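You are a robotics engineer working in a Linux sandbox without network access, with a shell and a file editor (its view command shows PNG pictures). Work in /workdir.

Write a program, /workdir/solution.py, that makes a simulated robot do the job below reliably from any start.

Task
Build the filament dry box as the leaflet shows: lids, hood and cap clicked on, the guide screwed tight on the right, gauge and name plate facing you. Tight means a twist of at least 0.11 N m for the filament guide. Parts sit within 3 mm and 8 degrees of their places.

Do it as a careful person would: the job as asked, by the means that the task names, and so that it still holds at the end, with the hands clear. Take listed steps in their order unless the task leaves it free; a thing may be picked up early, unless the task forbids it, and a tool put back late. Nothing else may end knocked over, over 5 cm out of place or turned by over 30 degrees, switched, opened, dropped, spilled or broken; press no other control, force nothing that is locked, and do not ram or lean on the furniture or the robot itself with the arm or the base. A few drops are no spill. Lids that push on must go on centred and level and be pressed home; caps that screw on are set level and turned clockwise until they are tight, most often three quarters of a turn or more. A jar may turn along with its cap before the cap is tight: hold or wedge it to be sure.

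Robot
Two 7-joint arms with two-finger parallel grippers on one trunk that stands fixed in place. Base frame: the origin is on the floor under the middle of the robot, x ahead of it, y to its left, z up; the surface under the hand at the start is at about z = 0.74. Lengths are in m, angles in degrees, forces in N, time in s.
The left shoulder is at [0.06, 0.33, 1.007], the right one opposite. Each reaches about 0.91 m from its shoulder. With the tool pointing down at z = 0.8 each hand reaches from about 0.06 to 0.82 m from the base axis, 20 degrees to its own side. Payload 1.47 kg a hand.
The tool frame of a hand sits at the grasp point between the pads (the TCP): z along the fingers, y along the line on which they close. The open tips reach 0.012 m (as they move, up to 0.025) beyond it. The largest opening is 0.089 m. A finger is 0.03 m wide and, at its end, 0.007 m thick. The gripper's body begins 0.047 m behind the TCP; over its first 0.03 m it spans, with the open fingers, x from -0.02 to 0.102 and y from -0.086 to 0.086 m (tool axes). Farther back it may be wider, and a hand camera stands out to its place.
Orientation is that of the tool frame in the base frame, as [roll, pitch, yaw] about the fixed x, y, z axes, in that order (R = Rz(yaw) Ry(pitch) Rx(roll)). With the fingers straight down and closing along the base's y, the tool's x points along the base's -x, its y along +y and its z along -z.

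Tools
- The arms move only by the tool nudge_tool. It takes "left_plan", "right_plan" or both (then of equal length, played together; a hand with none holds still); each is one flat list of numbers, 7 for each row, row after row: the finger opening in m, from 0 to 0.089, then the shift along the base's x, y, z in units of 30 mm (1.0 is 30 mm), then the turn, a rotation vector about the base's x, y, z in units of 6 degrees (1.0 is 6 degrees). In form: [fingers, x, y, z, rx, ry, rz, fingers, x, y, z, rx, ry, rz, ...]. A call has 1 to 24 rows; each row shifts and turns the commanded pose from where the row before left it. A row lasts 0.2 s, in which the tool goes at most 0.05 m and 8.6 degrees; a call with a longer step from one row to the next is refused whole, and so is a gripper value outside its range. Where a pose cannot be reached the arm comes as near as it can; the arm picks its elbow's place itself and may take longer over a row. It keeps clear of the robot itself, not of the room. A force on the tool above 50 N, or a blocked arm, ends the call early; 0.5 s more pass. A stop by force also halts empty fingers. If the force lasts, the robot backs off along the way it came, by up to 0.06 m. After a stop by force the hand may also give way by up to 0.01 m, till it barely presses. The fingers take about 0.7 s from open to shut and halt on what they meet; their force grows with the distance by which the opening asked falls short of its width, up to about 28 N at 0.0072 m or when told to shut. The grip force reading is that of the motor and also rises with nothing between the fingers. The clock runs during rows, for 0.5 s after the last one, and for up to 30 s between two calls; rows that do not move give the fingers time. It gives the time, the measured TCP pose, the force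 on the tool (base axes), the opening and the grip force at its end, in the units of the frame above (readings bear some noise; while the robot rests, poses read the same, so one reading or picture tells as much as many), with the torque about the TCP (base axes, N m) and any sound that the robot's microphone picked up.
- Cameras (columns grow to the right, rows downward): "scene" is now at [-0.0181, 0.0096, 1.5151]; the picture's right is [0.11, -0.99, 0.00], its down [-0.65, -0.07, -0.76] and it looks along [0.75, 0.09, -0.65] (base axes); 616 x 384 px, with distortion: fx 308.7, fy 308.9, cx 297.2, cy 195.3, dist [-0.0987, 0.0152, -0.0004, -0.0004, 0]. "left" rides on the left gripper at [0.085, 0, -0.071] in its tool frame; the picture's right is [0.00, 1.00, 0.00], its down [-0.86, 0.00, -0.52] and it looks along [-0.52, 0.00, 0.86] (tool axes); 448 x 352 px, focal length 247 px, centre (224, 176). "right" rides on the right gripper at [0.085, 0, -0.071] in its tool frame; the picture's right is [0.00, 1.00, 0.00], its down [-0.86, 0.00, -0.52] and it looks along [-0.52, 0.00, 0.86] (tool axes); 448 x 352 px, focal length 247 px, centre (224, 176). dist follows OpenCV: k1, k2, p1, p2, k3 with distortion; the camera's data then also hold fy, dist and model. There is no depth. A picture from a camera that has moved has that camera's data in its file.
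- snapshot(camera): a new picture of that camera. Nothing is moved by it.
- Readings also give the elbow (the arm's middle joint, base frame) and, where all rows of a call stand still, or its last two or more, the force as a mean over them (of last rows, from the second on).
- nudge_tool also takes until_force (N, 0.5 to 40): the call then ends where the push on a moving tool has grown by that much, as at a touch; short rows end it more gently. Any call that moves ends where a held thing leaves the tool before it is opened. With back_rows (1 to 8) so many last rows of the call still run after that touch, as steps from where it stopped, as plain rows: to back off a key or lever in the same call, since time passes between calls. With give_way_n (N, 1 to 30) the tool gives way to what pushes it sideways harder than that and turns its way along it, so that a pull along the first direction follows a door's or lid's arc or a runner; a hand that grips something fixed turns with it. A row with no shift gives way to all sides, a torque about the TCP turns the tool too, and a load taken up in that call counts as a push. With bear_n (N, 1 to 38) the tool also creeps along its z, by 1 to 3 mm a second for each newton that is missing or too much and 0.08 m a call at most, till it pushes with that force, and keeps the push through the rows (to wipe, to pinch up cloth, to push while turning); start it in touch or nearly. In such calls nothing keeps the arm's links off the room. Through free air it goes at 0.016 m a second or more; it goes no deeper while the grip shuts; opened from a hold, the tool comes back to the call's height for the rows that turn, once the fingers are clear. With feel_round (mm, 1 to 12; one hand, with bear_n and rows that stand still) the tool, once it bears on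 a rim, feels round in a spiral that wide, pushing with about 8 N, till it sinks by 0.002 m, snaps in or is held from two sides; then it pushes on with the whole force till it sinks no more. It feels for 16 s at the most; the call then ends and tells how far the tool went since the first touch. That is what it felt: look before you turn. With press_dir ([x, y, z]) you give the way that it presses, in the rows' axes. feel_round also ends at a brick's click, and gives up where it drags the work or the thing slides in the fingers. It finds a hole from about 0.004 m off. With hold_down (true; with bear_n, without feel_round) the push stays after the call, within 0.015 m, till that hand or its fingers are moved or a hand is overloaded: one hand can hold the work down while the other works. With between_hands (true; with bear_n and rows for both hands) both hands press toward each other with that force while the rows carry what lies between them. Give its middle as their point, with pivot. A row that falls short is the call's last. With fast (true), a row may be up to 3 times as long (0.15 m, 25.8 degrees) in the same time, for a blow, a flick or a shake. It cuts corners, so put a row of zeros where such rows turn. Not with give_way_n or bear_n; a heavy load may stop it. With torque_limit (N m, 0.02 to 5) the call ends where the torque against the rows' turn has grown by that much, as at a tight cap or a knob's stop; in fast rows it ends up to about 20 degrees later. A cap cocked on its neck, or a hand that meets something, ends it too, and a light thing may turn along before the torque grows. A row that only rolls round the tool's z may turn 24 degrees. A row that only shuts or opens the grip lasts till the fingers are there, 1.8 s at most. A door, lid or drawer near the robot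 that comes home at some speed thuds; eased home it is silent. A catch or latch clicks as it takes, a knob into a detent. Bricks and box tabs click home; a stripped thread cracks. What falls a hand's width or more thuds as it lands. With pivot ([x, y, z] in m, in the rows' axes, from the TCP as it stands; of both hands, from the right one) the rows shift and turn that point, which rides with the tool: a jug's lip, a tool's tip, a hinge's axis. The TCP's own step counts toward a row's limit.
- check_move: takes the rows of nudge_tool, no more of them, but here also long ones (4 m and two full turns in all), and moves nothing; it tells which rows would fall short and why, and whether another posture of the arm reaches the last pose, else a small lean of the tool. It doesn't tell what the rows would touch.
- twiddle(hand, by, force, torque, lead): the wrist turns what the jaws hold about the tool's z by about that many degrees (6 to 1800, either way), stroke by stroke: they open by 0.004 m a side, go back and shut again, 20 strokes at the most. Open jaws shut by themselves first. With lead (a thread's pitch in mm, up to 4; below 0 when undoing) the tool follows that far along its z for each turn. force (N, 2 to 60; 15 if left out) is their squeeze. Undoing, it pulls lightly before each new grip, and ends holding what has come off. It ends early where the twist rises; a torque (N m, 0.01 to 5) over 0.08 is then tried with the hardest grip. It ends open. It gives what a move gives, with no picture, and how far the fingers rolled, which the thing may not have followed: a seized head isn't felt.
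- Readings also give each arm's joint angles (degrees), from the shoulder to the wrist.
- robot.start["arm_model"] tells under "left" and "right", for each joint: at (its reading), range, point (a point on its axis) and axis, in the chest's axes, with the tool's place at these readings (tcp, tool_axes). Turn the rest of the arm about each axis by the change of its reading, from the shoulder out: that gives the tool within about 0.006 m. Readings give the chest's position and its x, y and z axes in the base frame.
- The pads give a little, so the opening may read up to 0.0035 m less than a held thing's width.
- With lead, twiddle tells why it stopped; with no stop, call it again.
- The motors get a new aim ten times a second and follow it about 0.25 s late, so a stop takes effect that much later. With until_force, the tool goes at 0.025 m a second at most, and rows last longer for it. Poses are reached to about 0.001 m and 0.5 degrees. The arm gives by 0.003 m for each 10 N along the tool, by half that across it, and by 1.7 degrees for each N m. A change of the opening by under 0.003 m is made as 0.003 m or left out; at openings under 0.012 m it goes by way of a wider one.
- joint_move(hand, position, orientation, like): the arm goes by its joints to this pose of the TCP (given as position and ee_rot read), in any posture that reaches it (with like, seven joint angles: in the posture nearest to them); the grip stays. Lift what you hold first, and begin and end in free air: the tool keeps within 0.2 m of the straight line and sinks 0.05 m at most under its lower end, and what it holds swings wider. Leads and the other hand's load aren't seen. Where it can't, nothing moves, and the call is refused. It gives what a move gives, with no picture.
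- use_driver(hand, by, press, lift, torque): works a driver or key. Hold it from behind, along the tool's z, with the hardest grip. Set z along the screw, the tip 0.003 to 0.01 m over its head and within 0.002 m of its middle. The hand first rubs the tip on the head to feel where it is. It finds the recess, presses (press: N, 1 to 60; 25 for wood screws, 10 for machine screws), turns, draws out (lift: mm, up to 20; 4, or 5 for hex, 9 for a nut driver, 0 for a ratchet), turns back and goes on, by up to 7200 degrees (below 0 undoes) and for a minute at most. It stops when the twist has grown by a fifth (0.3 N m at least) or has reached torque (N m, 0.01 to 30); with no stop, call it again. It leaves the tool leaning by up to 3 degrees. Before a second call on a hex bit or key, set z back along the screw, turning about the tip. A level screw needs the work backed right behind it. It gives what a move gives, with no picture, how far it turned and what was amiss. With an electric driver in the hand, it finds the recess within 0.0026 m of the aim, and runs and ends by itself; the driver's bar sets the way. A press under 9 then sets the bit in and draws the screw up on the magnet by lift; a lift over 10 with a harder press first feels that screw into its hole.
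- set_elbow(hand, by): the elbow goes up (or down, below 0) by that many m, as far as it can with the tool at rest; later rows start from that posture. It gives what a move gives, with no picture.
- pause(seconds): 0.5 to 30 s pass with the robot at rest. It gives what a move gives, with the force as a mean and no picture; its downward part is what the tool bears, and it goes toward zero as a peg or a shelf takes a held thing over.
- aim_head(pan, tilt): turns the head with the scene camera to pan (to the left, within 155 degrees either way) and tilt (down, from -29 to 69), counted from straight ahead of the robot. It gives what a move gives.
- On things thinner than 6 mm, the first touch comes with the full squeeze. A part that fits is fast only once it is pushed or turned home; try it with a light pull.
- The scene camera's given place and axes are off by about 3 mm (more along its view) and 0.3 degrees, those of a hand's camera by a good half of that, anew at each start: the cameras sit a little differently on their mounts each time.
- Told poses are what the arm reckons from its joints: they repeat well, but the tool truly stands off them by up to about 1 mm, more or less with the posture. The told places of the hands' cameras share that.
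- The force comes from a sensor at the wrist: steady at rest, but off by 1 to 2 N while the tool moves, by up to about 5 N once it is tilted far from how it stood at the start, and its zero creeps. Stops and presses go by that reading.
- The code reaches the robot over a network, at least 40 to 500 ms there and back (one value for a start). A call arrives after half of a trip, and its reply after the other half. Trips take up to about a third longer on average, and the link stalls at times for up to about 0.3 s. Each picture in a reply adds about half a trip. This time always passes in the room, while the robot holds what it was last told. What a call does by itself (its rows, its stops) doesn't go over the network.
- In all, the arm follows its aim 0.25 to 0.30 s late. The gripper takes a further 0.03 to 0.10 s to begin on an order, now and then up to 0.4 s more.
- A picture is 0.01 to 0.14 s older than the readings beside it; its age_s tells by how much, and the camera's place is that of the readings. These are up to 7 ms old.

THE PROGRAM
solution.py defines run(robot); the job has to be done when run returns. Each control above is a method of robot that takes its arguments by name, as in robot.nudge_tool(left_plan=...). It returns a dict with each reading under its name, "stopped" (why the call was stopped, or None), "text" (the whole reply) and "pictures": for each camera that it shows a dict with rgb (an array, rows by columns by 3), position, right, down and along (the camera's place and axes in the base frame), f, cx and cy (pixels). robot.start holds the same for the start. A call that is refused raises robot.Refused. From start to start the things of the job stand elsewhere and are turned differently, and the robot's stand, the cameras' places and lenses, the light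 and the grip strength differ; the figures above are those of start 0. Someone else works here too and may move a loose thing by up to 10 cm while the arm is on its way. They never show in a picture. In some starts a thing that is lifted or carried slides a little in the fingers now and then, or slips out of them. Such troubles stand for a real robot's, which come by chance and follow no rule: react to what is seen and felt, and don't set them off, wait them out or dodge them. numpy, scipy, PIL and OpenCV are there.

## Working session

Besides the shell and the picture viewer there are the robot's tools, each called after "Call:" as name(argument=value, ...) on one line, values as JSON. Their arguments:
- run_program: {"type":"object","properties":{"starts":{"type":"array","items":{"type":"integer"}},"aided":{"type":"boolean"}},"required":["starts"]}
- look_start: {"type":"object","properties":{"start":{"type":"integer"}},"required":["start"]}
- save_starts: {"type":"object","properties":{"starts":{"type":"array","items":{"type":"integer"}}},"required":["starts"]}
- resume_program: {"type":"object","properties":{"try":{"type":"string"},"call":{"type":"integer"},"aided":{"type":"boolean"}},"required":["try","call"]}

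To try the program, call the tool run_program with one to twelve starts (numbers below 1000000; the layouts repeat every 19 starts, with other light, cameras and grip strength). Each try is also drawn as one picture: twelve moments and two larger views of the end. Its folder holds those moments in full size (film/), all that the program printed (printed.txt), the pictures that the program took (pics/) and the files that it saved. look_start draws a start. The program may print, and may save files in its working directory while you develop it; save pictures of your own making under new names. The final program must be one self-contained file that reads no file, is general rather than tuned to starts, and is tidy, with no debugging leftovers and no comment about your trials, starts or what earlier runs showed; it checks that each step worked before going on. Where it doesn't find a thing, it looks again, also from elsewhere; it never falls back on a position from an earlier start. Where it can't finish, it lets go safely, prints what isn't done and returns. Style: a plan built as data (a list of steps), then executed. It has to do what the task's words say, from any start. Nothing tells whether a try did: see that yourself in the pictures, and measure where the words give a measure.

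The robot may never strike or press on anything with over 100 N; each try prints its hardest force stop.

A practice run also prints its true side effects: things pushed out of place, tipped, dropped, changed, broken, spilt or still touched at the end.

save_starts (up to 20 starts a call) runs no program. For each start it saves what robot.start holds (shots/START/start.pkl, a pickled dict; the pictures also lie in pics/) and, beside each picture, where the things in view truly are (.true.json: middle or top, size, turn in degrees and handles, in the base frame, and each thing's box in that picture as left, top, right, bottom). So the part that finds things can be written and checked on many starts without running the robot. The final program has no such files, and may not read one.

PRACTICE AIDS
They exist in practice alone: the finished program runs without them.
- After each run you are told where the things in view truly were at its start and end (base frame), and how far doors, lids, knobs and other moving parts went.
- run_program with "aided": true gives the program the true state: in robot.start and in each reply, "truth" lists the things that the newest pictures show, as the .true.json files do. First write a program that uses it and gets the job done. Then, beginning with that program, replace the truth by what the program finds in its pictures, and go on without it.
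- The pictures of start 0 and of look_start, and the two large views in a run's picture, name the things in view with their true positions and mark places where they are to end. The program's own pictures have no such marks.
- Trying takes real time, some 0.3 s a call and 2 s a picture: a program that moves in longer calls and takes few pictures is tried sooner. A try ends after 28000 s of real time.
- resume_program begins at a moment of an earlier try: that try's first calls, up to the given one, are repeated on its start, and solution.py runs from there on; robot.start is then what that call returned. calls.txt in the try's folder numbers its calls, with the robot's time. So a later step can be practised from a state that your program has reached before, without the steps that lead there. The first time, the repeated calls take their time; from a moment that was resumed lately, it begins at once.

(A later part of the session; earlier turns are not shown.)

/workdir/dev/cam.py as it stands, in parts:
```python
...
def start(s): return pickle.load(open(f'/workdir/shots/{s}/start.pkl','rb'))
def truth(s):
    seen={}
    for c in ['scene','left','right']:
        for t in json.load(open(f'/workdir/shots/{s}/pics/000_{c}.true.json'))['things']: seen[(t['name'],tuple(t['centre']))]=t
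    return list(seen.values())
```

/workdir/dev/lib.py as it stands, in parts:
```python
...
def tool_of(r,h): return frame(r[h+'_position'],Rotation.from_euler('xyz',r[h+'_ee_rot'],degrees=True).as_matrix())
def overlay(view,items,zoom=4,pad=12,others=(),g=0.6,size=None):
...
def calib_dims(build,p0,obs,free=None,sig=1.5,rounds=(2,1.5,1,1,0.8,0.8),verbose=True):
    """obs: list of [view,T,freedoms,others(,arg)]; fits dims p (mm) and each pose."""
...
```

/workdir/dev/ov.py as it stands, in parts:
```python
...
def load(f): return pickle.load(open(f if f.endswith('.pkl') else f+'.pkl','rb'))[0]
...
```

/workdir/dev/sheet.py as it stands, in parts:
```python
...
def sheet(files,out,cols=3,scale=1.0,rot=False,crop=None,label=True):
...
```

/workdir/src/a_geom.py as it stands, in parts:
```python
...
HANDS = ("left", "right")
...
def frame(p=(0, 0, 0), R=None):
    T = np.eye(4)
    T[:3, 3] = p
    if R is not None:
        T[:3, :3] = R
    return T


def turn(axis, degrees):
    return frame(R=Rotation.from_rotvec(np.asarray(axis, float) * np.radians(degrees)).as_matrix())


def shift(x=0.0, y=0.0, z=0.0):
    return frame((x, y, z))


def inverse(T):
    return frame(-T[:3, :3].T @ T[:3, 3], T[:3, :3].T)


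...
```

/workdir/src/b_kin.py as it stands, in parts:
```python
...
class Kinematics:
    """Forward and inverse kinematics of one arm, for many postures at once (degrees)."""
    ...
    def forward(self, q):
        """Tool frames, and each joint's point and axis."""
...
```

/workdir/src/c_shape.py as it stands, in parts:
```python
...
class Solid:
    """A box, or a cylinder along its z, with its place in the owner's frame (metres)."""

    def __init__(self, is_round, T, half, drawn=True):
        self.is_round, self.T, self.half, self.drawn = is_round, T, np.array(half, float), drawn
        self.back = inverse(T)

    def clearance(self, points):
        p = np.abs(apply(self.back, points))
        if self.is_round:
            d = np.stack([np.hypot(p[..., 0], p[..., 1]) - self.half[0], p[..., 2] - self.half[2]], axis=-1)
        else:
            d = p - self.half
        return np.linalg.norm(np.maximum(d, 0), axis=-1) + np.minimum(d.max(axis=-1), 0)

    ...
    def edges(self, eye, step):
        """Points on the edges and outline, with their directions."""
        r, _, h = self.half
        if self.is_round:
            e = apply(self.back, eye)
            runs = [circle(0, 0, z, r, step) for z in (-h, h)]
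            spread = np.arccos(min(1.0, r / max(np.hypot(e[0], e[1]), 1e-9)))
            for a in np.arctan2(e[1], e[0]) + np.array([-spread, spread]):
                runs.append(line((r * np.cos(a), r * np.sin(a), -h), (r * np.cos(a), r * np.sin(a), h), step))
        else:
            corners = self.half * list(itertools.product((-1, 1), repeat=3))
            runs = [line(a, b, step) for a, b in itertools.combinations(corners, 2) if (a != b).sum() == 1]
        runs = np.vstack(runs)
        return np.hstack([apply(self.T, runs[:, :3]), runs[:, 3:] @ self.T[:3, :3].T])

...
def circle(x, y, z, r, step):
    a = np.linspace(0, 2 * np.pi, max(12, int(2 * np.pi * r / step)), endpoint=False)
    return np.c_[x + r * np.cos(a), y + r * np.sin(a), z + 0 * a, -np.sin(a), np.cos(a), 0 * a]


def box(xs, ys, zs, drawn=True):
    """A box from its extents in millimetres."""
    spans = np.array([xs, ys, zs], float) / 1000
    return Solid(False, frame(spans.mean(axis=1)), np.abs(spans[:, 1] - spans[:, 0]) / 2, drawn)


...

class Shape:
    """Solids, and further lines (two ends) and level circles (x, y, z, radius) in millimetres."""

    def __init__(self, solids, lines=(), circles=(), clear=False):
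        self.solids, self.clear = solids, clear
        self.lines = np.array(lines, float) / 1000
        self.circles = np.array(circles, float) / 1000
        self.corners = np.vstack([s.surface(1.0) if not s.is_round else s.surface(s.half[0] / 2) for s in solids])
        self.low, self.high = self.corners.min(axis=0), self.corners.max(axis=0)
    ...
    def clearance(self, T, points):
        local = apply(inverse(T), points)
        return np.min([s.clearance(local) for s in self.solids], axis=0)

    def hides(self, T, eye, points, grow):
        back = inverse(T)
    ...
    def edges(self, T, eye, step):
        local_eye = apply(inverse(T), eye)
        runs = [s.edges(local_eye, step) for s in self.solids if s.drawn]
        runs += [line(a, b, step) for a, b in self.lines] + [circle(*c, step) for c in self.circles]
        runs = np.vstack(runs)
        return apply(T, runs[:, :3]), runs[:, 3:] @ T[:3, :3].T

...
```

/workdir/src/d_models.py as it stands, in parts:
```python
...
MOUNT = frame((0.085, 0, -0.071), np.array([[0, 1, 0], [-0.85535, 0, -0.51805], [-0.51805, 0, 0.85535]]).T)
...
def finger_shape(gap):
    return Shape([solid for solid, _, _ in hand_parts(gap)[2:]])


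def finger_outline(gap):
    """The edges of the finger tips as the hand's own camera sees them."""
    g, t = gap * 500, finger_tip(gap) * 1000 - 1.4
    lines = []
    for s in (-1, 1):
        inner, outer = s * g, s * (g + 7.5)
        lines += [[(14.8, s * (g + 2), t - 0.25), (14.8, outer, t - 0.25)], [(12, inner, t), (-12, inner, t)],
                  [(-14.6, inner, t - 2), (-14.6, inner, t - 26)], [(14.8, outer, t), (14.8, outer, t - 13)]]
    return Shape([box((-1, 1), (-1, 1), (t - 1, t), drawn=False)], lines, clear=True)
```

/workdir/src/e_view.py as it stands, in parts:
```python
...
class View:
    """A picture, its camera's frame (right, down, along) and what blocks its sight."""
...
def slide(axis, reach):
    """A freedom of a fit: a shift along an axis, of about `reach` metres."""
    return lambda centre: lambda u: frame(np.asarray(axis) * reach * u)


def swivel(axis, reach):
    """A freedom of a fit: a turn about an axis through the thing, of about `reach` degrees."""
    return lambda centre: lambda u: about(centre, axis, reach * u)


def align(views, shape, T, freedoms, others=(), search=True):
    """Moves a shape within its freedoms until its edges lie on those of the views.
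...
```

```bash
cd /workdir && cat dev/lib.py dev/base1.py dev/sheet.py; ls runs/006_start0 runs/006_start0/pics; cat solution.py | tail -80
```

```text
import glob,pickle,json,sys,time
sys.path.insert(0,'/workdir/dev')
for _f in sorted(glob.glob('/workdir/src/*.py')): exec(compile(open(_f).read(),_f,'exec'))
from sheet import sheet
from cam import start,truth
np.set_printoptions(precision=2,suppress=True,linewidth=170)
def bright(im,g=0.6): return (255*(np.clip(im,0,255)/255.)**g).astype(np.uint8)
def tool_of(r,h): return frame(r[h+'_position'],Rotation.from_euler('xyz',r[h+'_ee_rot'],degrees=True).as_matrix())
def overlay(view,items,zoom=4,pad=12,others=(),g=0.6,size=None):
    pts=[]
    for shape,T in items:
        o=Outline(view,shape,T,others,2)
        if len(o.points): pts.append(o.uv)
    uv=np.vstack(pts) if pts else np.array([[0,0],[447,351]])
    a=np.maximum(uv.min(0)-pad,0).astype(int); b=np.minimum(uv.max(0)+pad,view.rgb.shape[1::-1]).astype(int)
    if size: zoom=size/max(b-a)
    im=cv2.resize(bright(view.rgb[a[1]:b[1],a[0]:b[0],::-1],g),None,fx=zoom,fy=zoom,interpolation=cv2.INTER_CUBIC)
    for u in (uv-a+0.5)*zoom-0.5: cv2.circle(im,(int(u[0]*16),int(u[1]*16)),14,(255,0,255),-1,cv2.LINE_AA,4)
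    return im
def calib_dims(build,p0,obs,free=None,sig=1.5,rounds=(2,1.5,1,1,0.8,0.8),verbose=True):
    """obs: list of [view,T,freedoms,others(,arg)]; fits dims p (mm) and each pose."""
    names=list(p0); p=dict(p0); free=free or names
    tot=[np.zeros(len(o[2])) for o in obs]; T0=[o[1] for o in obs]
    for width in rounds:
        nd=len(free); N=nd+sum(len(o[2]) for o in obs); H=np.zeros((N,N)); g=np.zeros(N); k=nd; stats=[]
        for i,o in enumerate(obs):
            v,T,fr,oth=o[:4]; arg=o[4:]; sh=build(p,*arg); moves=[f(apply(T0[i],sh.middle)) for f in fr]
            T=T0[i]
            for m,u in zip(moves,tot[i]): T=m(u)@T
            o[1]=T
            L=Outline(v,sh,T,oth,5); idx=list(range(nd))+list(range(k,k+len(fr)))
            H[range(k,k+len(fr)),range(k,k+len(fr))]+=4; g[k:k+len(fr)]-=4*tot[i]; k+=len(fr)
            if len(L.points)<8: continue
            off,w=L.nearest_edge(width); w=w/(1+(off/(0.7*width))**2)**2
            step=2.5*np.linalg.norm(apply(T,sh.middle)-v.eye)/v.K[0,0]; cols=[]
            for n in free:
                for e in (1e-3,-1e-3):
                    P=build({**p,n:p[n]+e},*arg).edges(T,v.eye,step)[0]
                    if len(P)==len(L.keep): break
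                cols.append(((v.project(P[L.keep])-L.uv)*L.normal).sum(1)/e)
            J=np.c_[np.array(cols).T,L.slopes(moves)] if moves else np.array(cols).T
            H[np.ix_(idx,idx)]+=J.T@(J*w[:,None]); g[idx]+=J.T@(w*off); stats.append(np.sqrt((w*off**2).sum()/w.sum()))
        H[range(nd),range(nd)]+=1/sig**2; g[:nd]-=np.array([p[n]-p0[n] for n in free])/sig**2
        d=np.linalg.solve(H,g); k=nd
        for n,x in zip(free,d): p[n]+=x
        for i,o in enumerate(obs): tot[i]+=d[k:k+len(o[2])]; k+=len(o[2])
    if verbose: print({n:round(float(p[n]),2) for n in names},'rms',np.mean(stats).round(2))
    return p,tot
MOUNT0=frame((0.085,0,-0.071),np.array([[0,1,0],[-0.85535,0,-0.51805],[-0.51805,0,0.85535]]).T)
def tip0(gap):
    y=0.035465-(0.0889-gap)/2
    return 0.012+np.sqrt(0.055**2-y*y)-0.042039
import pickle
np.set_printoptions(precision=2,suppress=True,linewidth=170)
CAM=np.array([0.085,0,-0.071]); AL=np.array([-0.518,0,0.8554])
class Bot:
    def __init__(s,robot):
        s.r=robot; s.last=robot.start; s.gap={'left':0.089,'right':0.089}
        s.K={h:Kinematics(robot.start,h) for h in HANDS} if 'arm_model' in robot.start else None
    def pose(s,h):
        return frame(s.last[h+'_position'],Rotation.from_euler('xyz',s.last[h+'_ee_rot'],degrees=True).as_matrix())
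    def rep(s,h,T,tag):
        P=s.pose(h); L=s.last
        print(tag,h,'t',L['time_s'],'p',P[:3,3]*1000,'err',(P[:3,3]-T[:3,3])*1000,twist_between(T,P),'F',L[h+'_force'],'M',L[h+'_torque'],'g',L[h+'_finger_gap'],L[h+'_finger_force'],(L['stopped'] or '')[:40],{k:v for k,v in L.items() if k not in s.r.start and 'allow' not in k and 'mean' not in k and 'stop' not in k} or '','q',np.array(L[h+'_joint angles']).round().astype(int))
    def jm(s,h,T,wrist=0):
        q,e=s.K[h].postures(T[None],wrist)
        if e[0]==0: print('UNREACH',T[:3,3]); return False
        try: s.last=s.r.joint_move(hand=h,position=T[:3,3].tolist(),orientation=Rotation.from_matrix(T[:3,:3]).as_euler('xyz',degrees=True).tolist(),like=q[0].tolist())
        except s.r.Refused as x: print('REFUSED',x); return False
        s.rep(h,T,'jm'); print('    q',q[0].round(),'dq',np.abs(np.array(s.last[h+'_joint angles'])-q[0]).max().round()); return True
    def rel(s,h,d=(0,0,0),rv=(0,0,0),gap=None,step=0.04,tail=0,**kw):
        if gap is not None: s.gap[h]=gap
        d=np.array(d,float); rv=np.array(rv,float); T=s.pose(h); T=frame(T[:3,3]+d,Rotation.from_rotvec(rv,degrees=True).as_matrix()@T[:3,:3])
        n=int(max(1,np.ceil(np.linalg.norm(d)/step),np.ceil(np.linalg.norm(rv)/7)))
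        row=[s.gap[h]]+list(d/n/0.03)+list(rv/n/6)
        s.last=s.r.nudge_tool(**{h+'_plan':[float(x) for x in row*n+[s.gap[h],0,0,0,0,0,0]*tail]},**kw)
        s.rep(h,T,'rel'); return s.last
    def go(s,h,T,**kw):
        P=s.pose(h); return s.rel(h,T[:3,3]-P[:3,3],twist_between(P,T),**kw)
    def snap(s,c,name):
        r=s.r.snapshot(camera=c); p=r['pictures'][c]
        pickle.dump((p,{k:v for k,v in r.items() if k!='pictures'}),open(name+'.pkl','wb'))
        cv2.imwrite(name+'.png',p['rgb'][:,:,::-1]); return p
    def view(s,h,name,c,az,lean,d,safe=0.98):
        A=tool_axes(az,lean); T=frame(np.array(c)-A[:3,:3]@(CAM+AL*d),A[:3,:3])
        P=s.pose(h)
        if P[2,3]<safe-.01: s.rel(h,(0,0,safe-P[2,3]))
        U=T.copy(); U[2,3]=max(safe,T[2,3])
        if not s.jm(h,U): return
        s.go(h,T,tail=3); s.snap(h,name)
import sys,cv2,numpy as np
def sheet(files,out,cols=3,scale=1.0,rot=False,crop=None,label=True):
    ims=[]
    for f in files:
        im=cv2.imread(f) if isinstance(f,str) else f
        if crop: im=im[crop[1]:crop[3],crop[0]:crop[2]]
        if rot: im=im[::-1,::-1]
        im=cv2.resize(im,None,fx=scale,fy=scale,interpolation=cv2.INTER_CUBIC if scale>1 else cv2.INTER_AREA)
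        if label and isinstance(f,str): cv2.putText(im,f.split('/')[-1][:-4],(3,13),0,0.45,(0,255,255),1)
        ims.append(im)
    H=max(i.shape[0] for i in ims); W=max(i.shape[1] for i in ims)
    ims=[cv2.copyMakeBorder(i,0,H-i.shape[0],0,W-i.shape[1],0) for i in ims]
    while len(ims)%cols: ims.append(ims[0]*0)
    cv2.imwrite(out,np.vstack([np.hstack(ims[i:i+cols]) for i in range(0,len(ims),cols)]))
if __name__=='__main__':
    import argparse
    a=argparse.ArgumentParser(); a.add_argument('files',nargs='+'); a.add_argument('-o',default='/tmp/s.png'); a.add_argument('-c',type=int,default=3); a.add_argument('-s',type=float,default=1); a.add_argument('-r',action='store_true'); a.add_argument('--crop',type=int,nargs=4)
    a=a.parse_args(); sheet(a.files,a.o,a.c,a.s,a.r,a.crop)
runs/006_start0:
calls.txt
film
film.png
h0.pkl
h0.png
h1.pkl
h1.png
h2s.pkl
h2s.png
h3.pkl
h3.png
h3s.pkl
h3s.png
h4.pkl
h4.png
h4s.pkl
h4s.png
pics
printed.txt
solution.py
sp0.pkl
sp0.png
sp0s.pkl
sp0s.png
sp1.pkl
sp1.png
sp2.pkl
sp2.png
sp3.pkl
sp3.png
sp3s.pkl
sp3s.png

runs/006_start0/pics:
000_left.json
000_left.png
000_right.json
000_right.png
000_scene.json
000_scene.png
006_left.json
006_left.png
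007_scene.json
007_scene.png
011_left.json
011_left.png
013_left.json
013_left.png
015_left.json
015_left.png
016_scene.json
016_scene.png
078_right.json
078_right.png
083_right.json
083_right.png
086_scene.json
086_scene.png
088_scene.json
088_scene.png
089_right.json
089_right.png
091_scene.json
091_scene.png
092_right.json
092_right.png
        centres += [flange - T[:, :3, 2] * d for d in (0.04, 0.11)]
        return np.stack(centres, axis=1), np.array([0.08, 0.075, 0.07, 0.06, 0.06, 0.06, 0.055, 0.06])

import pickle
np.set_printoptions(precision=2,suppress=True,linewidth=170)
CAM=np.array([0.085,0,-0.071]); AL=np.array([-0.518,0,0.8554])
class Bot:
    def __init__(s,robot):
        s.r=robot; s.last=robot.start; s.gap={'left':0.089,'right':0.089}
        s.K={h:Kinematics(robot.start,h) for h in HANDS} if 'arm_model' in robot.start else None
    def pose(s,h):
        return frame(s.last[h+'_position'],Rotation.from_euler('xyz',s.last[h+'_ee_rot'],degrees=True).as_matrix())
    def rep(s,h,T,tag):
        P=s.pose(h); L=s.last
        print(tag,h,'t',L['time_s'],'p',P[:3,3]*1000,'err',(P[:3,3]-T[:3,3])*1000,twist_between(T,P),'F',L[h+'_force'],'M',L[h+'_torque'],'g',L[h+'_finger_gap'],L[h+'_finger_force'],(L['stopped'] or '')[:40],{k:v for k,v in L.items() if k not in s.r.start and 'allow' not in k and 'mean' not in k and 'stop' not in k} or '','q',np.array(L[h+'_joint angles']).round().astype(int))
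    def jm(s,h,T,wrist=0):
        q,e=s.K[h].postures(T[None],wrist)
        if e[0]==0: print('UNREACH',T[:3,3]); return False
        try: s.last=s.r.joint_move(hand=h,position=T[:3,3].tolist(),orientation=Rotation.from_matrix(T[:3,:3]).as_euler('xyz',degrees=True).tolist(),like=q[0].tolist())
        except s.r.Refused as x: print('REFUSED',x); return False
        s.rep(h,T,'jm'); print('    q',q[0].round(),'dq',np.abs(np.array(s.last[h+'_joint angles'])-q[0]).max().round()); return True
    def rel(s,h,d=(0,0,0),rv=(0,0,0),gap=None,step=0.04,tail=0,**kw):
        if gap is not None: s.gap[h]=gap
        d=np.array(d,float); rv=np.array(rv,float); T=s.pose(h); T=frame(T[:3,3]+d,Rotation.from_rotvec(rv,degrees=True).as_matrix()@T[:3,:3])
        n=int(max(1,np.ceil(np.linalg.norm(d)/step),np.ceil(np.linalg.norm(rv)/7)))
        row=[s.gap[h]]+list(d/n/0.03)+list(rv/n/6)
        s.last=s.r.nudge_tool(**{h+'_plan':[float(x) for x in row*n+[s.gap[h],0,0,0,0,0,0]*tail]},**kw)
        s.rep(h,T,'rel'); return s.last
    def go(s,h,T,**kw):
        P=s.pose(h); return s.rel(h,T[:3,3]-P[:3,3],twist_between(P,T),**kw)
    def snap(s,c,name):
        r=s.r.snapshot(camera=c); p=r['pictures'][c]
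        pickle.dump((p,{k:v for k,v in r.items() if k!='pictures'}),open(name+'.pkl','wb'))
        cv2.imwrite(name+'.png',p['rgb'][:,:,::-1]); return p
    def view(s,h,name,c,az,lean,d,safe=0.98):
        A=tool_axes(az,lean); T=frame(np.array(c)-A[:3,:3]@(CAM+AL*d),A[:3,:3])
        P=s.pose(h)
        if P[2,3]<safe-.01: s.rel(h,(0,0,safe-P[2,3]))
        U=T.copy(); U[2,3]=max(safe,T[2,3])
        if not s.jm(h,U): return
        s.go(h,T,tail=3); s.snap(h,name)
def run(robot):
    b=Bot(robot)
    b.jm('right',shift(0.55,-0.5,1.0)@tool_axes(0,0))
    print('== spool hole')
    c=np.array([.73,.197,.806]); ax=turn(Z,16)[:3,0]
    A=tool_axes(16,90)@turn(Z,90)
    b.jm('left',frame(c-ax*0.08+(0,0,0.2))@A,-140)
    b.rel('left',gap=0.06,tail=2)
    b.go('left',frame(c-ax*0.08+(0,0,0.04))@A,step=0.015,tail=2)
    b.snap('left','sp0'); b.snap('scene','sp0s')
    b.rel('left',ax*0.07,step=0.004,until_force=2); b.rel('left',tail=2); b.snap('left','sp1')
    if (b.pose('left')[:3,3]-c)@ax>-0.02:
        b.rel('left',gap=0.0,tail=4); b.snap('left','sp2')
        b.rel('left',(0,0,0.05),step=0.01,tail=3); b.snap('left','sp3'); b.snap('scene','sp3s')
        b.rel('left',(0,0,-0.06),step=0.004,until_force=4); b.rel('left',gap=0.06,tail=3)
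    b.rel('left',-ax*0.07,step=0.01); b.rel('left',(0,0,0.2))
    b.jm('left',shift(0.45,0.55,1.05)@tool_axes(10,10))
    print('== compliance')
    for lean in (0,30,45):
        b.jm('right',shift(0.62+lean*0.002,-0.52,0.92)@tool_axes(0,lean)); b.rel('right',gap=0.0)
        b.rel('right',(0,0,-0.135),tail=2); b.rel('right',(0,0,-0.03),step=0.003,until_force=3); b.rel('right',tail=2)
        for k in range(3): b.rel('right',(0,0,-0.003),tail=2)
        b.rel('right',(0,0,0.012),tail=1)
        b.rel('right',tail=12,bear_n=30,press_dir=[0,0,-1])
        b.rel('right',(0,0,0.15))
    print('== body')
    for roll in (0,90,45):
        b.jm('right',shift(0.75,-0.52,0.95)@tool_axes(0,90)@turn(Z,roll),-140)
        b.rel('right',(0,0,-0.11),tail=2); b.rel('right',(0,0,-0.07),step=0.004,until_force=6); b.rel('right',(0,0,0.15))
    print('== hood')
    H=shift(.72,-.271,.789)@turn(Z,43+90)@turn(Y,-90)@shift(z=-.086)
    p=apply(H,(0.022,0,0.168))
    b.jm('right',frame(p+(0,0,0.15))@tool_axes(133,0)); b.rel('right',gap=0.089,tail=2)
    b.snap('right','h0')
    b.go('right',frame(p+(0,0,0.04))@tool_axes(133,0),tail=2)
    b.rel('right',(0,0,-0.046),step=0.004,until_force=4); b.rel('right',gap=0.0,tail=4); b.snap('right','h1')
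    b.rel('right',(0,0,0.03),step=0.005,tail=4); b.snap('scene','h2s')
    b.rel('right',(-0.04,0,0.06),step=0.005,tail=4); b.snap('scene','h3s'); b.snap('right','h3')
    b.rel('right',(0,0,0.08),step=0.005,tail=8); b.snap('scene','h4s'); b.snap('right','h4')
```

```bash
cd /workdir && cat dev/fitfoot.py dev/fitparts.py | cut -c1-220; cat shots/0/*scene*.true.json 2>/dev/null | head -c 1500; ls shots/0 shots/0/pics
```

```text
exec(open('/workdir/dev/lib.py').read())
d=start(0); told=inverse(tool_of(d,'right'))@View(d['pictures']['right']).T
M=shift(0.0011,0.00033,0.0003)@MOUNT0
def fingers(gap):
    g=gap*500;t=tip0(gap)*1000
    return Shape([b for s in (-1,1) for b in (box((-15,15),(s*g,s*(g+7.5)),(t-40,t)),box((-12,12),(s*g,s*(g+13)),(t-60,t-14)),box((-20,20),(s*g,s*(g+30)),(t-75,t-38)))])
def lv(f):
    pic,r=pickle.load(open(f,'rb')); tool=View(pic).T@inverse(told); return View(pic,tool@M,[(fingers(.0888),tool)])
def rect(x0,x1,y0,y1,z): return [[(x0,y0,z),(x1,y0,z)],[(x1,y0,z),(x1,y1,z)],[(x1,y1,z),(x0,y1,z)],[(x0,y1,z),(x0,y0,z)]]
def build(p):
    g=type('P',(),p); S=[box((-g.ox,g.ox),(-g.oy,g.oy),(0,g.h0)),box((g.xf,g.ox),(-g.oy,g.oy),(0,10),False)]
    S+=[box((g.xf,g.xf+3),(-g.oy,g.oy),(0,g.hr),False),box((62,g.ox2),(-g.oy,g.oy),(0,g.hr),False)]+[box((g.xf,g.ox),(s*104,s*g.oy2),(0,g.hr),False) for s in (-1,1)]
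    L=rect(g.xf,g.ox2,-g.oy2,g.oy2,g.hr)+rect(g.cx-g.ix,g.cx+g.ix,-g.iy,g.iy,g.hi)+rect(g.cx-g.ix,g.cx+g.ix,-g.iy,g.iy,10); C=[]
    for x,y in [(g.rx,g.ry),(g.rx,-g.ry),(g.rx2,g.ry)]:
        C+=[(x,y,g.rh,g.ro),(x,y,g.rh2,g.ri)]
    for x in (g.fx-g.fd,g.fx+g.fd):
        for y in (-g.fy,g.fy):
            S+=[box((x-g.ft,x+g.ft),(y+s*g.fi,y+s*g.fo),(10,g.fh)) for s in (-1,1)]+[box((x-g.ft,x+g.ft),(y-g.fo,y+g.fo),(10,g.fs))]
    L+=rect(g.gx-g.gox,g.gx+g.gox,g.gy-g.goy,g.gy+g.goy,g.gh)+rect(g.gx-g.gix,g.gx+g.gix,g.gy-g.giy,g.gy+g.giy,g.gh-1.5)
    L+=rect(g.px-g.pox,g.px+g.pox,-g.poy,g.poy,g.ph)+rect(g.px-g.pix,g.px+g.pix,-g.piy,g.piy,g.ph-1.5)
    return Shape(S,L,C)
p=dict(ox=65,oy=106.5,ox2=65,oy2=106.5,h0=9,xf=-45,hr=17,cx=10,ix=49.5,iy=101.5,hi=15,rx=32,rx2=-12,ry=77,rh=18,ro=18.5,rh2=16.5,ri=15.5,fx=10,fd=31,fy=34,ft=3,fi=5,fo=10,fh=32,fs=22,gx=-16.5,gy=-75,gox=10.5,goy=20.5,gix
V=[lv(f'/workdir/runs/005_start0/{n}.pkl') for n in ['foot0','foot1','foot2','foot3','foot4','foot6','foot5']]
fr=[slide(X,.003),slide(Y,.003),slide(Z,.0001),swivel(Z,.5),swivel(X,.2),swivel(Y,.2)]
obs=[[v,align([v],build(p),shift(.65,0,.74),fr[:2]+fr[3:4])[0],fr,()] for v in V]
for it in range(3): p,tot=calib_dims(build,p,obs,sig=1.0,verbose=it==2)
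for o in obs: print((o[1][:3,3]-(.65,0,.74))*1000,twist_between(frame(),o[1]))
0 and sheet([overlay(obs[i][0],[(build(p),obs[i][1])],size=760,g=0.45) for i in (4,5)],'/tmp/s.png',2)
pickle.dump(p,open('/tmp/footp.pkl','wb'))
exec(open('/workdir/dev/lib.py').read())
d=start(0)
def fb(gap):
    g=gap*500;t=tip0(gap)*1000-1.4; L=[]
    for s in (-1,1): L+=[[(14.8,s*(g+2),t-.25),(14.8,s*(g+7.5),t-.25)],[(12,s*g,t),(-12,s*g,t)],[(-14.6,s*g,t-2),(-14.6,s*g,t-26)],[(14.8,s*(g+7.5),t),(14.8,s*(g+7.5),t-13)]]
    return Shape([box((-1,1),(-1,1),(t-1,t),False)],L,clear=True)
told={};M={}
for h in HANDS:
    told[h]=inverse(tool_of(d,h))@View(d['pictures'][h]).T
    T,q,_=align([View(d['pictures'][h],MOUNT0)],fb(.0887),frame(),[slide(a,.005) for a in MOUNT0[:3,:3].T]); M[h]=inverse(T)@MOUNT0; print(h,T[:3,3]*1000,q)
def fingers(gap):
    g=gap*500;t=tip0(gap)*1000
    return Shape([b for s in (-1,1) for b in (box((-15,15),(s*g,s*(g+7.5)),(t-40,t)),box((-12,12),(s*g,s*(g+13)),(t-60,t-14)),box((-20,20),(s*g,s*(g+30)),(t-75,t-38)))])
def lv(f,h):
    pic,r=pickle.load(open(f'/workdir/runs/{f}.pkl','rb')); tool=View(pic).T@inverse(told[h]); return View(pic,tool@M[h],[(fingers(.0888),tool)])
def drum(r,xs,drawn=True):
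    c=cylinder(r,xs,drawn=drawn); return Solid(True,turn(Y,90)@c.T,c.half,drawn)
fr=[slide(X,.003),slide(Y,.003),slide(Z,.0002)]; fr2=fr+[swivel(Z,2)]
ims=[]
def go(name,build,p,items,fr,free=None,show=(0,1)):
    obs=[[v,align([v],build(p),T,fr[:2]+fr[3:])[0],fr,()] for v,T in items]
    print(name,end=' ')
    for it in range(2): p,tot=calib_dims(build,p,obs,sig=2.0,verbose=it==1,free=free,rounds=(3,2,1.5,1,0.8))
    print('   ',*[(o[1][:3,3]-T[:3,3])*1000 for o,(v,T) in zip(obs,items)])
    ims.extend(overlay(obs[i][0],[(build(p),obs[i][1])],size=300) for i in show)
A='004_start0/';B='005_start0/'
T=shift(.621,.355,.74)
go('pot',lambda p:Shape([cylinder(p['r'],(p['z0'],p['h'])),cylinder(p['n'],(p['h'],p['t']))],circles=[(0,0,40,p['g'])]),dict(r=15,z0=1,h=32,n=12.5,t=39,g=10),[(lv(A+'pot1','left'),T),(lv(B+'pot0','left'),T),(lv(B+'pot1',
go('lid',lambda p:Shape([cylinder(p['r'],(p['z0'],p['h']))],circles=[(0,0,11,p[k]) for k in ()]),dict(r=15.5,z0=0,h=10),[(lv(A+'lid1','left'),shift(.484,.386,.74))],fr,show=(0,))
T=shift(.478,.131,.7625)@turn(Z,-5); T2=shift(.473,.061,.7625)@turn(Z,-5)
go('roller',lambda p:Shape([drum(p['b'],(-p['i'],p['i'])),drum(p['a'],(-p['e'],p['e']))]+[drum(p['f'],s) for s in ((-p['o'],-p['i']),(p['i'],p['o']))]),dict(b=10,i=24,o=27,f=14,a=4,e=34),[(lv(A+'rol2','left'),T),(lv(B+'r
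T=shift(.47,-.269,.74)
go('guide',lambda p:Shape([cylinder(p['r'],(p['k'],p['h'])),cylinder(p['r0'],(0,p['k'])),cylinder(p['n'],(p['h'],p['t']))]),dict(r=13,r0=11,k=8,h=19,n=5,t=28),[(lv(A+'plate2','right'),T),(lv(B+'guide0','right'),T),(lv(B+
T=shift(.521,-.264,.74)
go('cap',lambda p:Shape([cylinder(p['r'],(0,p['h']))]),dict(r=9,h=15),[(lv(B+'guide0','right'),T),(lv(A+'plate2','right'),T),(lv(B+'guide1','right'),T),(lv(A+'guide2','right'),T)],fr,show=(0,))
T=shift(.73,.197,.806)@turn(Z,16)
go('spool',lambda p:Shape([drum(p['b'],(-p['i'],p['i']))]+[drum(p['f'],s) for s in ((-p['o'],-p['i']),(p['i'],p['o']))]),dict(b=54,i=19,o=22,f=60),[(lv(B+'spool0','left'),T),(lv(B+'foot5','right'),T),(lv(B+'pot0','left')
def hood(p):
    g=type('P',(),p); S=[box((-g.x,g.x),(-g.y,g.y),(g.z1,g.z2)),box((-g.hx,g.hx),(-g.hy,g.hy),(g.z2,g.hz)),cylinder(g.nr,(g.z2,g.nz),0,g.ny),cylinder(g.cr,(g.z2,g.cz),0,g.ny)]
    S+=[box((a*g.x,a*(g.x-g.w)),(b*g.y,b*(g.y-g.w)),(g.b,g.z1)) for a in(-1,1) for b in (-1,1)]
    S+=[box((a*g.x,a*(g.x-g.w)),(-g.y,g.y),(g.z0,g.b)) for a in(-1,1)]+[box((-g.x,g.x),(b*g.y,b*(g.y-g.w)),(g.z0,g.b)) for b in (-1,1)]
    return Shape(S)
T=shift(.72,-.271,.789)@turn(Z,43+90)@turn(Y,-90)@shift(z=-.086)
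print(T)
go('hood',hood,dict(x=49,y=101,z0=0,z1=147,z2=150,hx=8,hy=28,hz=172,nr=5,nz=162,ny=-70,cr=9,cz=152,w=3,b=8),[(lv(B+'hood1','right'),T),(lv(B+'hood0','right'),T),(lv(A+'hood1','right'),shift(.002)@T),(lv(A+'hood2','right'
sheet(ims,'/tmp/s.png',4)
shots/0:
pics
start.pkl

shots/0/pics:
000_left.json
000_left.png
000_left.true.json
000_right.json
000_right.png
000_right.true.json
000_scene.json
000_scene.png
000_scene.true.json
```

View /workdir/start0/pics/000_scene.png

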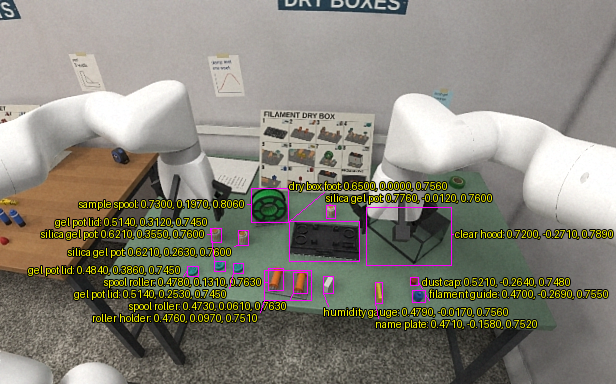

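```bash
cd /workdir/runs/006_start0 && python3 ../../dev/sheet.py sp0.png sp1.png sp3.png sp3s.png h1.png h4s.png -o /tmp/s.png -c 3 -s 0.8
```

```text
(no output)
```

View /tmp/s.png

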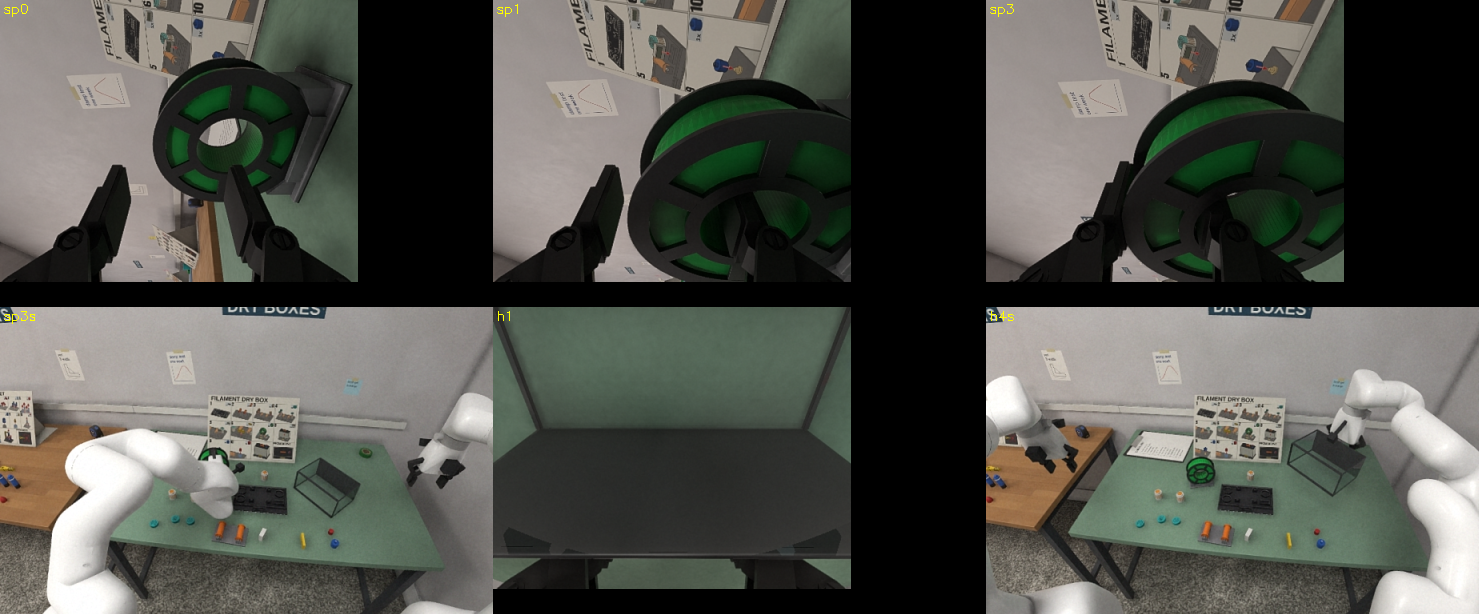

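```bash
cd /workdir && cat dev/cam.py | head -40; python3 - <<'E'
exec(open('/workdir/dev/lib.py').read())
print(truth(0)[0] if isinstance(truth(0),list) else list(truth(0).items())[0])
d=start(0)
for h in HANDS: print(h,d['arm_model'][h]['range'])
k=Kinematics(d,'right'); T,p,a=k.forward(np.array([[0,0,0,0,0,0,0.]])); print(p[0]*1000,T[0])
E
python3 dev/sheet.py runs/004_start0/rol2.png runs/005_start0/spool0.png runs/005_start0/hood1.png runs/004_start0/lid1.png runs/005_start0/guide1.png runs/005_start0/foot1.png -o /tmp/s.png -c 3 -r
```

```text
import numpy as np,cv2,pickle,json
def rays(p,uv):
    uv=np.atleast_2d(np.array(uv,float))
    if 'dist' in p and p['dist'] is not None:
        K=np.array([[p['f'],0,p['cx']],[0,p.get('fy',p['f']),p['cy']],[0,0,1]])
        n=cv2.undistortPoints(uv[:,None],K,np.array(p['dist'],float))[:,0]
    else: n=(uv-[p['cx'],p['cy']])/p['f']
    return n[:,:1]*np.array(p['right'])+n[:,1:]*np.array(p['down'])+np.array(p['along'])
def onz(p,uv,z):
    r=rays(p,uv); o=np.array(p['position']); return o+r*((z-o[2])/r[:,2:])
def proj(p,X):
    d=np.atleast_2d(X)-np.array(p['position']); c=d@np.array([p['right'],p['down'],p['along']]).T
    n=c[:,:2]/c[:,2:]
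    if 'dist' in p:
        k1,k2,p1,p2,k3=p['dist']; r2=(n**2).sum(1); x,y=n.T; g=1+k1*r2+k2*r2**2+k3*r2**3
        n=np.c_[x*g+2*p1*x*y+p2*(r2+2*x*x),y*g+p1*(r2+2*y*y)+2*p2*x*y]
    return n*[p['f'],p.get('fy',p['f'])]+[p['cx'],p['cy']]
def ortho(p,x0,x1,y0,y1,z,res):
    xs=np.arange(x1,x0,-res); ys=np.arange(y1,y0,-res)
    X,Y=np.meshgrid(xs,ys,indexing='ij')
    uv=proj(p,np.c_[X.ravel(),Y.ravel(),np.full(X.size,z)]).reshape(*X.shape,2).astype(np.float32)
    return cv2.remap(p['rgb'],uv[...,0],uv[...,1],cv2.INTER_LINEAR)
def start(s): return pickle.load(open(f'/workdir/shots/{s}/start.pkl','rb'))
def truth(s):
    seen={}
    for c in ['scene','left','right']:
        for t in json.load(open(f'/workdir/shots/{s}/pics/000_{c}.true.json'))['things']: seen[(t['name'],tuple(t['centre']))]=t
    return list(seen.values())
{'name': 'spool roller', 'centre': [0.478, 0.131, 0.763], 'size': [0.028, 0.028, 0.068], 'yaw': -95.0, 'tilt': 90, 'foot_top_z': [0.746, 0.779], 'box': [381, 98, 419, 145]}
left [[-175.0, 175.0], [-116.0, 118.0], [-175.0, 175.0], [-3.0, 181.0], [-175.0, 175.0], [-95.0, 178.0], [-175.0, 175.0]]
right [[-175.0, 175.0], [-116.0, 118.0], [-175.0, 175.0], [-3.0, 181.0], [-175.0, 175.0], [-95.0, 178.0], [-175.0, 175.0]]
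[[  59.9  -330.   1007.  ]
 [  59.9  -330.   1007.  ]
 [  59.9  -329.96 1300.01]
 [ 112.45 -330.01 1300.03]
 [  35.01 -330.   1642.49]
 [  35.01 -330.   1642.49]
 [ -40.96 -330.05 1739.49]] [[-1.   -0.    0.   -0.04]
 [ 0.   -1.   -0.   -0.33]
 [ 0.   -0.    1.    1.89]
 [ 0.    0.    0.    1.  ]]
```

View /tmp/s.png

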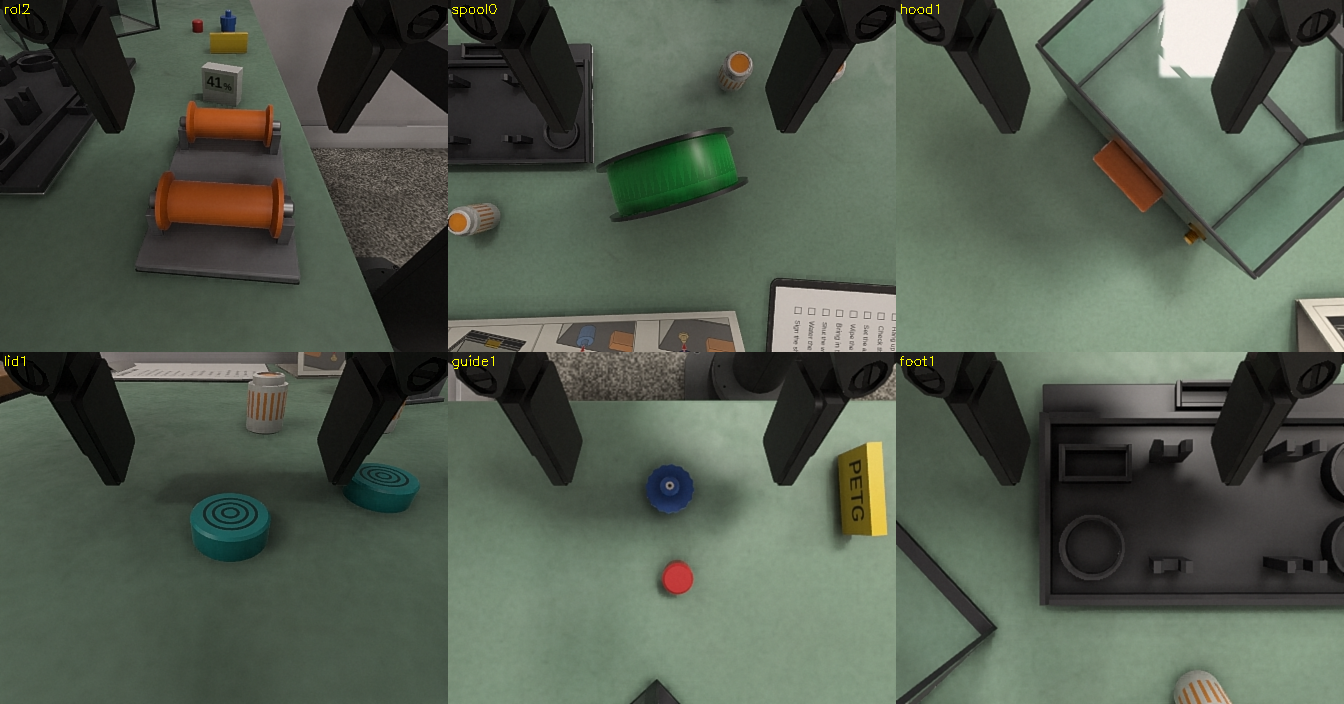

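```bash
cd /workdir && python3 - <<'E'
exec(open('/workdir/dev/lib.py').read())
short={'dry box foot':'F','spool roller':'r','silica gel pot':'p','gel pot lid':'l','humidity gauge':'G','name plate':'N','sample spool':'S','clear hood':'H','filament guide':'g','dust cap':'c','roller holder':'rh'}
for s in range(19):
    out=[]
    for t in sorted(truth(s),key=lambda t:list(short).index(t['name']) if t['name'] in short else 99):
        k=short.get(t['name'])
        if not k or k=='rh': continue
        c=np.array(t['centre'])*100
        out.append(f"{k}({c[0]:.0f},{c[1]:.0f}"+(f"@{t['yaw']:.0f}" if k in 'rGNSH' else '')+')')
    print(s,' '.join(out))
E
```

```text
0 F(65,0) r(48,13@-95) r(47,6@-95) p(62,26) p(62,36) p(78,-1) l(51,25) l(51,31) l(48,39) G(48,-2@158) N(47,-16@4) S(73,20@-74) H(72,-27@43) g(47,-27) c(52,-26)
1 r(67,-0@-87) r(67,-7@-87) p(61,9) p(62,26) p(77,29) l(60,3) l(69,10) l(62,14) G(63,-16@59) N(75,-26@160) S(77,13@-110) H(86,-37@-97) g(67,-24) c(65,-29)
2 F(70,5) r(57,12@-111) r(54,5@-111) p(66,-10) p(62,51) p(71,36) l(68,23) l(62,29) l(54,26) G(59,-3@99) N(48,-7@125) S(84,17@-55) H(68,-27@-64) g(51,-26) c(52,-33)
3 r(62,8@-96) r(61,1@-96) p(69,39) p(57,26) p(91,31) l(60,20) l(66,29) l(60,35) G(73,-10@-1) N(55,-8@-45) S(74,25@-111) H(76,-29@-21) g(60,-15) c(56,-22)
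4 r(58,6@-85) r(58,-1@-85) p(54,42) p(62,22) p(67,41) l(76,20) l(67,28) l(74,29) G(56,-16@151) N(62,-27@-41) S(85,27@-109) H(78,-30@-110) g(59,-34) c(60,-21)
5 F(65,10) r(52,17@-108) r(50,10@-108) p(44,-6) p(53,41) p(43,32) l(58,29) l(49,31) l(50,49) G(52,-4@-174) N(58,-4@29) S(80,21@-123) H(64,-17@-175) g(47,-23) c(71,-30)
6 r(49,1@-96) r(48,-6@-96) p(55,26) p(83,6) p(57,11) l(52,9) l(58,20) l(49,30) G(46,-17@-168) N(51,-14@171) S(66,20@-87) H(73,-31@159) g(54,-19) c(54,-27)
7 F(65,10) r(48,14@-91) r(48,7@-91) p(78,27) p(51,22) p(44,28) l(61,31) l(60,38) l(59,49) G(55,6@-104) N(57,-11@125) S(70,35@-109) H(71,-14@-94) g(57,-5) c(52,-13)
8 F(65,10) r(49,14@-83) r(50,7@-83) p(61,34) p(50,41) l(50,28) l(56,36) l(60,48) G(44,-1@153) N(47,-6@138) S(68,35@-89) H(71,-18@180) g(49,-12) c(52,-21)
9 F(65,5) r(49,1@-87) r(49,-6@-87) p(60,-13) p(54,16) l(47,18) l(55,31) l(60,47) G(50,-13@38) N(56,-20@-10) S(66,25@-89) H(73,-18@92) g(56,-28) c(66,-35)
10 F(70,0) r(56,1@-84) r(56,-6@-84) p(63,40) p(52,20) p(76,18) l(53,14) l(72,28) l(56,35) G(60,-18@-96) N(52,-20@-16) S(84,15@-103) H(77,-32@140) g(59,-28) c(57,-39)
11 F(70,0) r(55,3@-100) r(54,-4@-100) p(59,25) p(55,19) p(66,26) l(64,16) l(50,13) l(53,33) G(57,-18@30) N(53,-23@162) S(77,25@-98) H(76,-33@56) g(55,-28) c(50,-43)
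12 F(70,-5) r(53,-1@-92) r(53,-8@-92) p(81,5) p(80,21) p(60,25) l(55,11) l(54,22) l(50,30) G(51,-20@137) N(55,-15@166) S(67,14@-128) H(73,-27@-2) g(58,-38) c(61,-44)
13 r(56,8@-104) r(54,2@-104) p(63,20) p(50,37) p(72,42) l(51,20) l(56,18) l(59,40) G(63,-16@-80) N(57,-12@-171) S(68,31@-97) H(77,-23@0) g(55,-19) c(67,-37)
14 F(70,5) r(55,10@-99) r(54,3@-99) p(71,23) p(56,35) p(86,14) l(60,24) l(52,23) l(51,41) G(48,-10@-81) N(57,-4@138) S(80,24@-103) H(76,-23@-27) g(57,-23) c(52,-28)
15 r(52,-14@-93) r(52,-22@-93) p(81,25) p(58,13) p(69,28) l(56,7) l(67,10) l(55,19) G(59,-23@-104) N(55,-28@-117) S(83,9@-61) H(76,-36@-68) g(55,-34) c(71,-57)
16 F(75,5) r(62,12@-95) r(62,5@-95) p(64,-2) p(58,37) l(64,20) l(58,20) l(58,44) G(56,-4@-55) N(63,-10@-10) S(84,29@-59) H(80,-27@-1) g(63,-23) c(58,-27)
17 F(70,5) r(55,6@-81) r(56,-1@-81) p(86,20) p(54,28) p(51,35) l(55,16) l(60,22) l(64,38) G(56,-11@-34) N(63,-15@68) S(70,25@-81) H(81,-21@-115) g(56,-28) c(60,-38)
18 F(75,5) r(60,10@-91) r(60,3@-91) p(66,39) p(71,52) p(85,40) l(60,18) l(56,24) l(62,31) G(55,-9@44) N(57,-17@-14) S(71,26@-112) H(79,-27@46) g(62,-26) c(61,-32)
```

```bash
cd /workdir && python3 - <<'E'
import re
p='src/c_shape.py'; s=open(p).read()
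s=s.replace('''    """A box, or a cylinder along its z, with its place in the owner's frame (metres)."""

    def __init__(self, is_round, T, half, drawn=True):
        self.is_round, self.T, self.half, self.drawn = is_round, T, np.array(half, float), drawn
        self.back = inverse(T)
''','''    """A box, or a cylinder or tube along its z, with its place in the owner's frame (metres).

    It looks "drawn" (its edges show), "plain" (they do not) or "glass" (it hides nothing either).
    """

    def __init__(self, is_round, T, half, look="drawn", bore=-1.0):
        self.is_round, self.T, self.half, self.look, self.bore = is_round, T, np.array(half, float), look, bore
        self.back = inverse(T)
''')
s=s.replace('''            d = np.stack([np.hypot(p[..., 0], p[..., 1]) - self.half[0], p[..., 2] - self.half[2]], axis=-1)
''','''            r = np.hypot(p[..., 0], p[..., 1])
            d = np.stack([np.maximum(r - self.half[0], self.bore - r), p[..., 2] - self.half[2]], axis=-1)
''')
s=s.replace('''            runs = [circle(0, 0, z, r, step) for z in (-h, h)]
''','''            runs = [circle(0, 0, z, radius, step) for z in (-h, h) for radius in (r, self.bore) if radius > 0]
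''')
i=s.index('def box(xs'); j=s.index('class Shape')
s=s[:i]+'''def box(xs, ys, zs, look="drawn"):
    """A box from its extents in millimetres."""
    spans = np.array([xs, ys, zs], float) / 1000
    return Solid(False, frame(spans.mean(axis=1)), np.abs(spans[:, 1] - spans[:, 0]) / 2, look)


def cylinder(radius, zs, x=0.0, y=0.0, look="drawn", bore=-1000.0):
    """An upright cylinder from its measures in millimetres."""
    return Solid(True, frame(np.array([x, y, sum(zs) / 2]) / 1000),
                 np.array([radius, radius, abs(zs[1] - zs[0]) / 2]) / 1000, look, bore / 1000)


def drum(radius, xs, bore=-1000.0):
    """A cylinder that lies along x."""
    upright = cylinder(radius, xs, bore=bore)
    return Solid(True, turn(Y, 90) @ upright.T, upright.half, bore=upright.bore)


def rectangle(x, y, half_x, half_y, z):
    corners = [(x + a * half_x, y + b * half_y, z) for a, b in ((-1, -1), (1, -1), (1, 1), (-1, 1))]
    return list(zip(corners, corners[1:] + corners[:1]))


def walls(x, y, outer, inner, zs, look):
    """The four walls between two rectangles, given by their half sizes."""
    return [wall for s in (-1, 1) for wall in (
        box((x + s * inner[0], x + s * outer[0]), (y - outer[1], y + outer[1]), zs, look),
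        box((x - outer[0], x + outer[0]), (y + s * inner[1], y + s * outer[1]), zs, look))]


'''+s[j:]
s=s.replace("for s in self.solids], axis=0)\n\n    def edges","for s in self.solids if s.look != \"glass\"], axis=0)\n\n    def edges")
s=s.replace('if s.drawn]','if s.look == "drawn"]')
open(p,'w').write(s)
p='src/d_models.py'; s=open(p).read()
s=s.replace('drawn=False','"plain"')
open(p,'w').write(s)
E
cat > dev/fitspool.py <<'E'
exec(open('/workdir/dev/lib.py').read())
d=start(0); h='left'
told=inverse(tool_of(d,h))@View(d['pictures'][h]).T
T,q,_=align([View(d['pictures'][h],MOUNT)],finger_outline(.0887),frame(),[slide(a,.005) for a in MOUNT[:3,:3].T]); M=inverse(T)@MOUNT
def lv(f,g):
    pic,r=pickle.load(open(f'/workdir/runs/{f}.pkl','rb')); tool=View(pic).T@inverse(told); return View(pic,tool@M,[(finger_shape(g),tool)])
build=lambda p:Shape([drum(p['b'],(-p['i'],p['i']))]+[drum(p['f'],s,p['h']) for s in ((-p['o'],-p['i']),(p['i'],p['o']))])
p=dict(b=52,i=19,o=22,f=60,h=23)
T=shift(.73,.197,.806)@turn(Z,16); fr=[slide(X,.003),slide(Y,.003),slide(Z,.001),swivel(Z,2)]
obs=[[v,align([v],build(p),T,fr)[0],fr,()] for v in (lv('006_start0/sp0',.06),lv('006_start0/sp1',.06),lv('005_start0/spool0',.0888))]
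for it in range(3): p,tot=calib_dims(build,p,obs,sig=2.0,rounds=(3,2,1.5,1,0.8))
sheet([overlay(o[0],[(build(p),o[1])],size=420,g=0.5) for o in obs],'/tmp/s.png',3)
E
python3 dev/fitspool.py
```

```text
{'b': 52.1, 'i': 19.02, 'o': 21.95, 'f': 59.96, 'h': 23.6} rms 0.22
{'b': 52.09, 'i': 19.01, 'o': 21.94, 'f': 59.96, 'h': 24.43} rms 0.22
{'b': 52.1, 'i': 19.01, 'o': 21.94, 'f': 59.97, 'h': 25.59} rms 0.22
```

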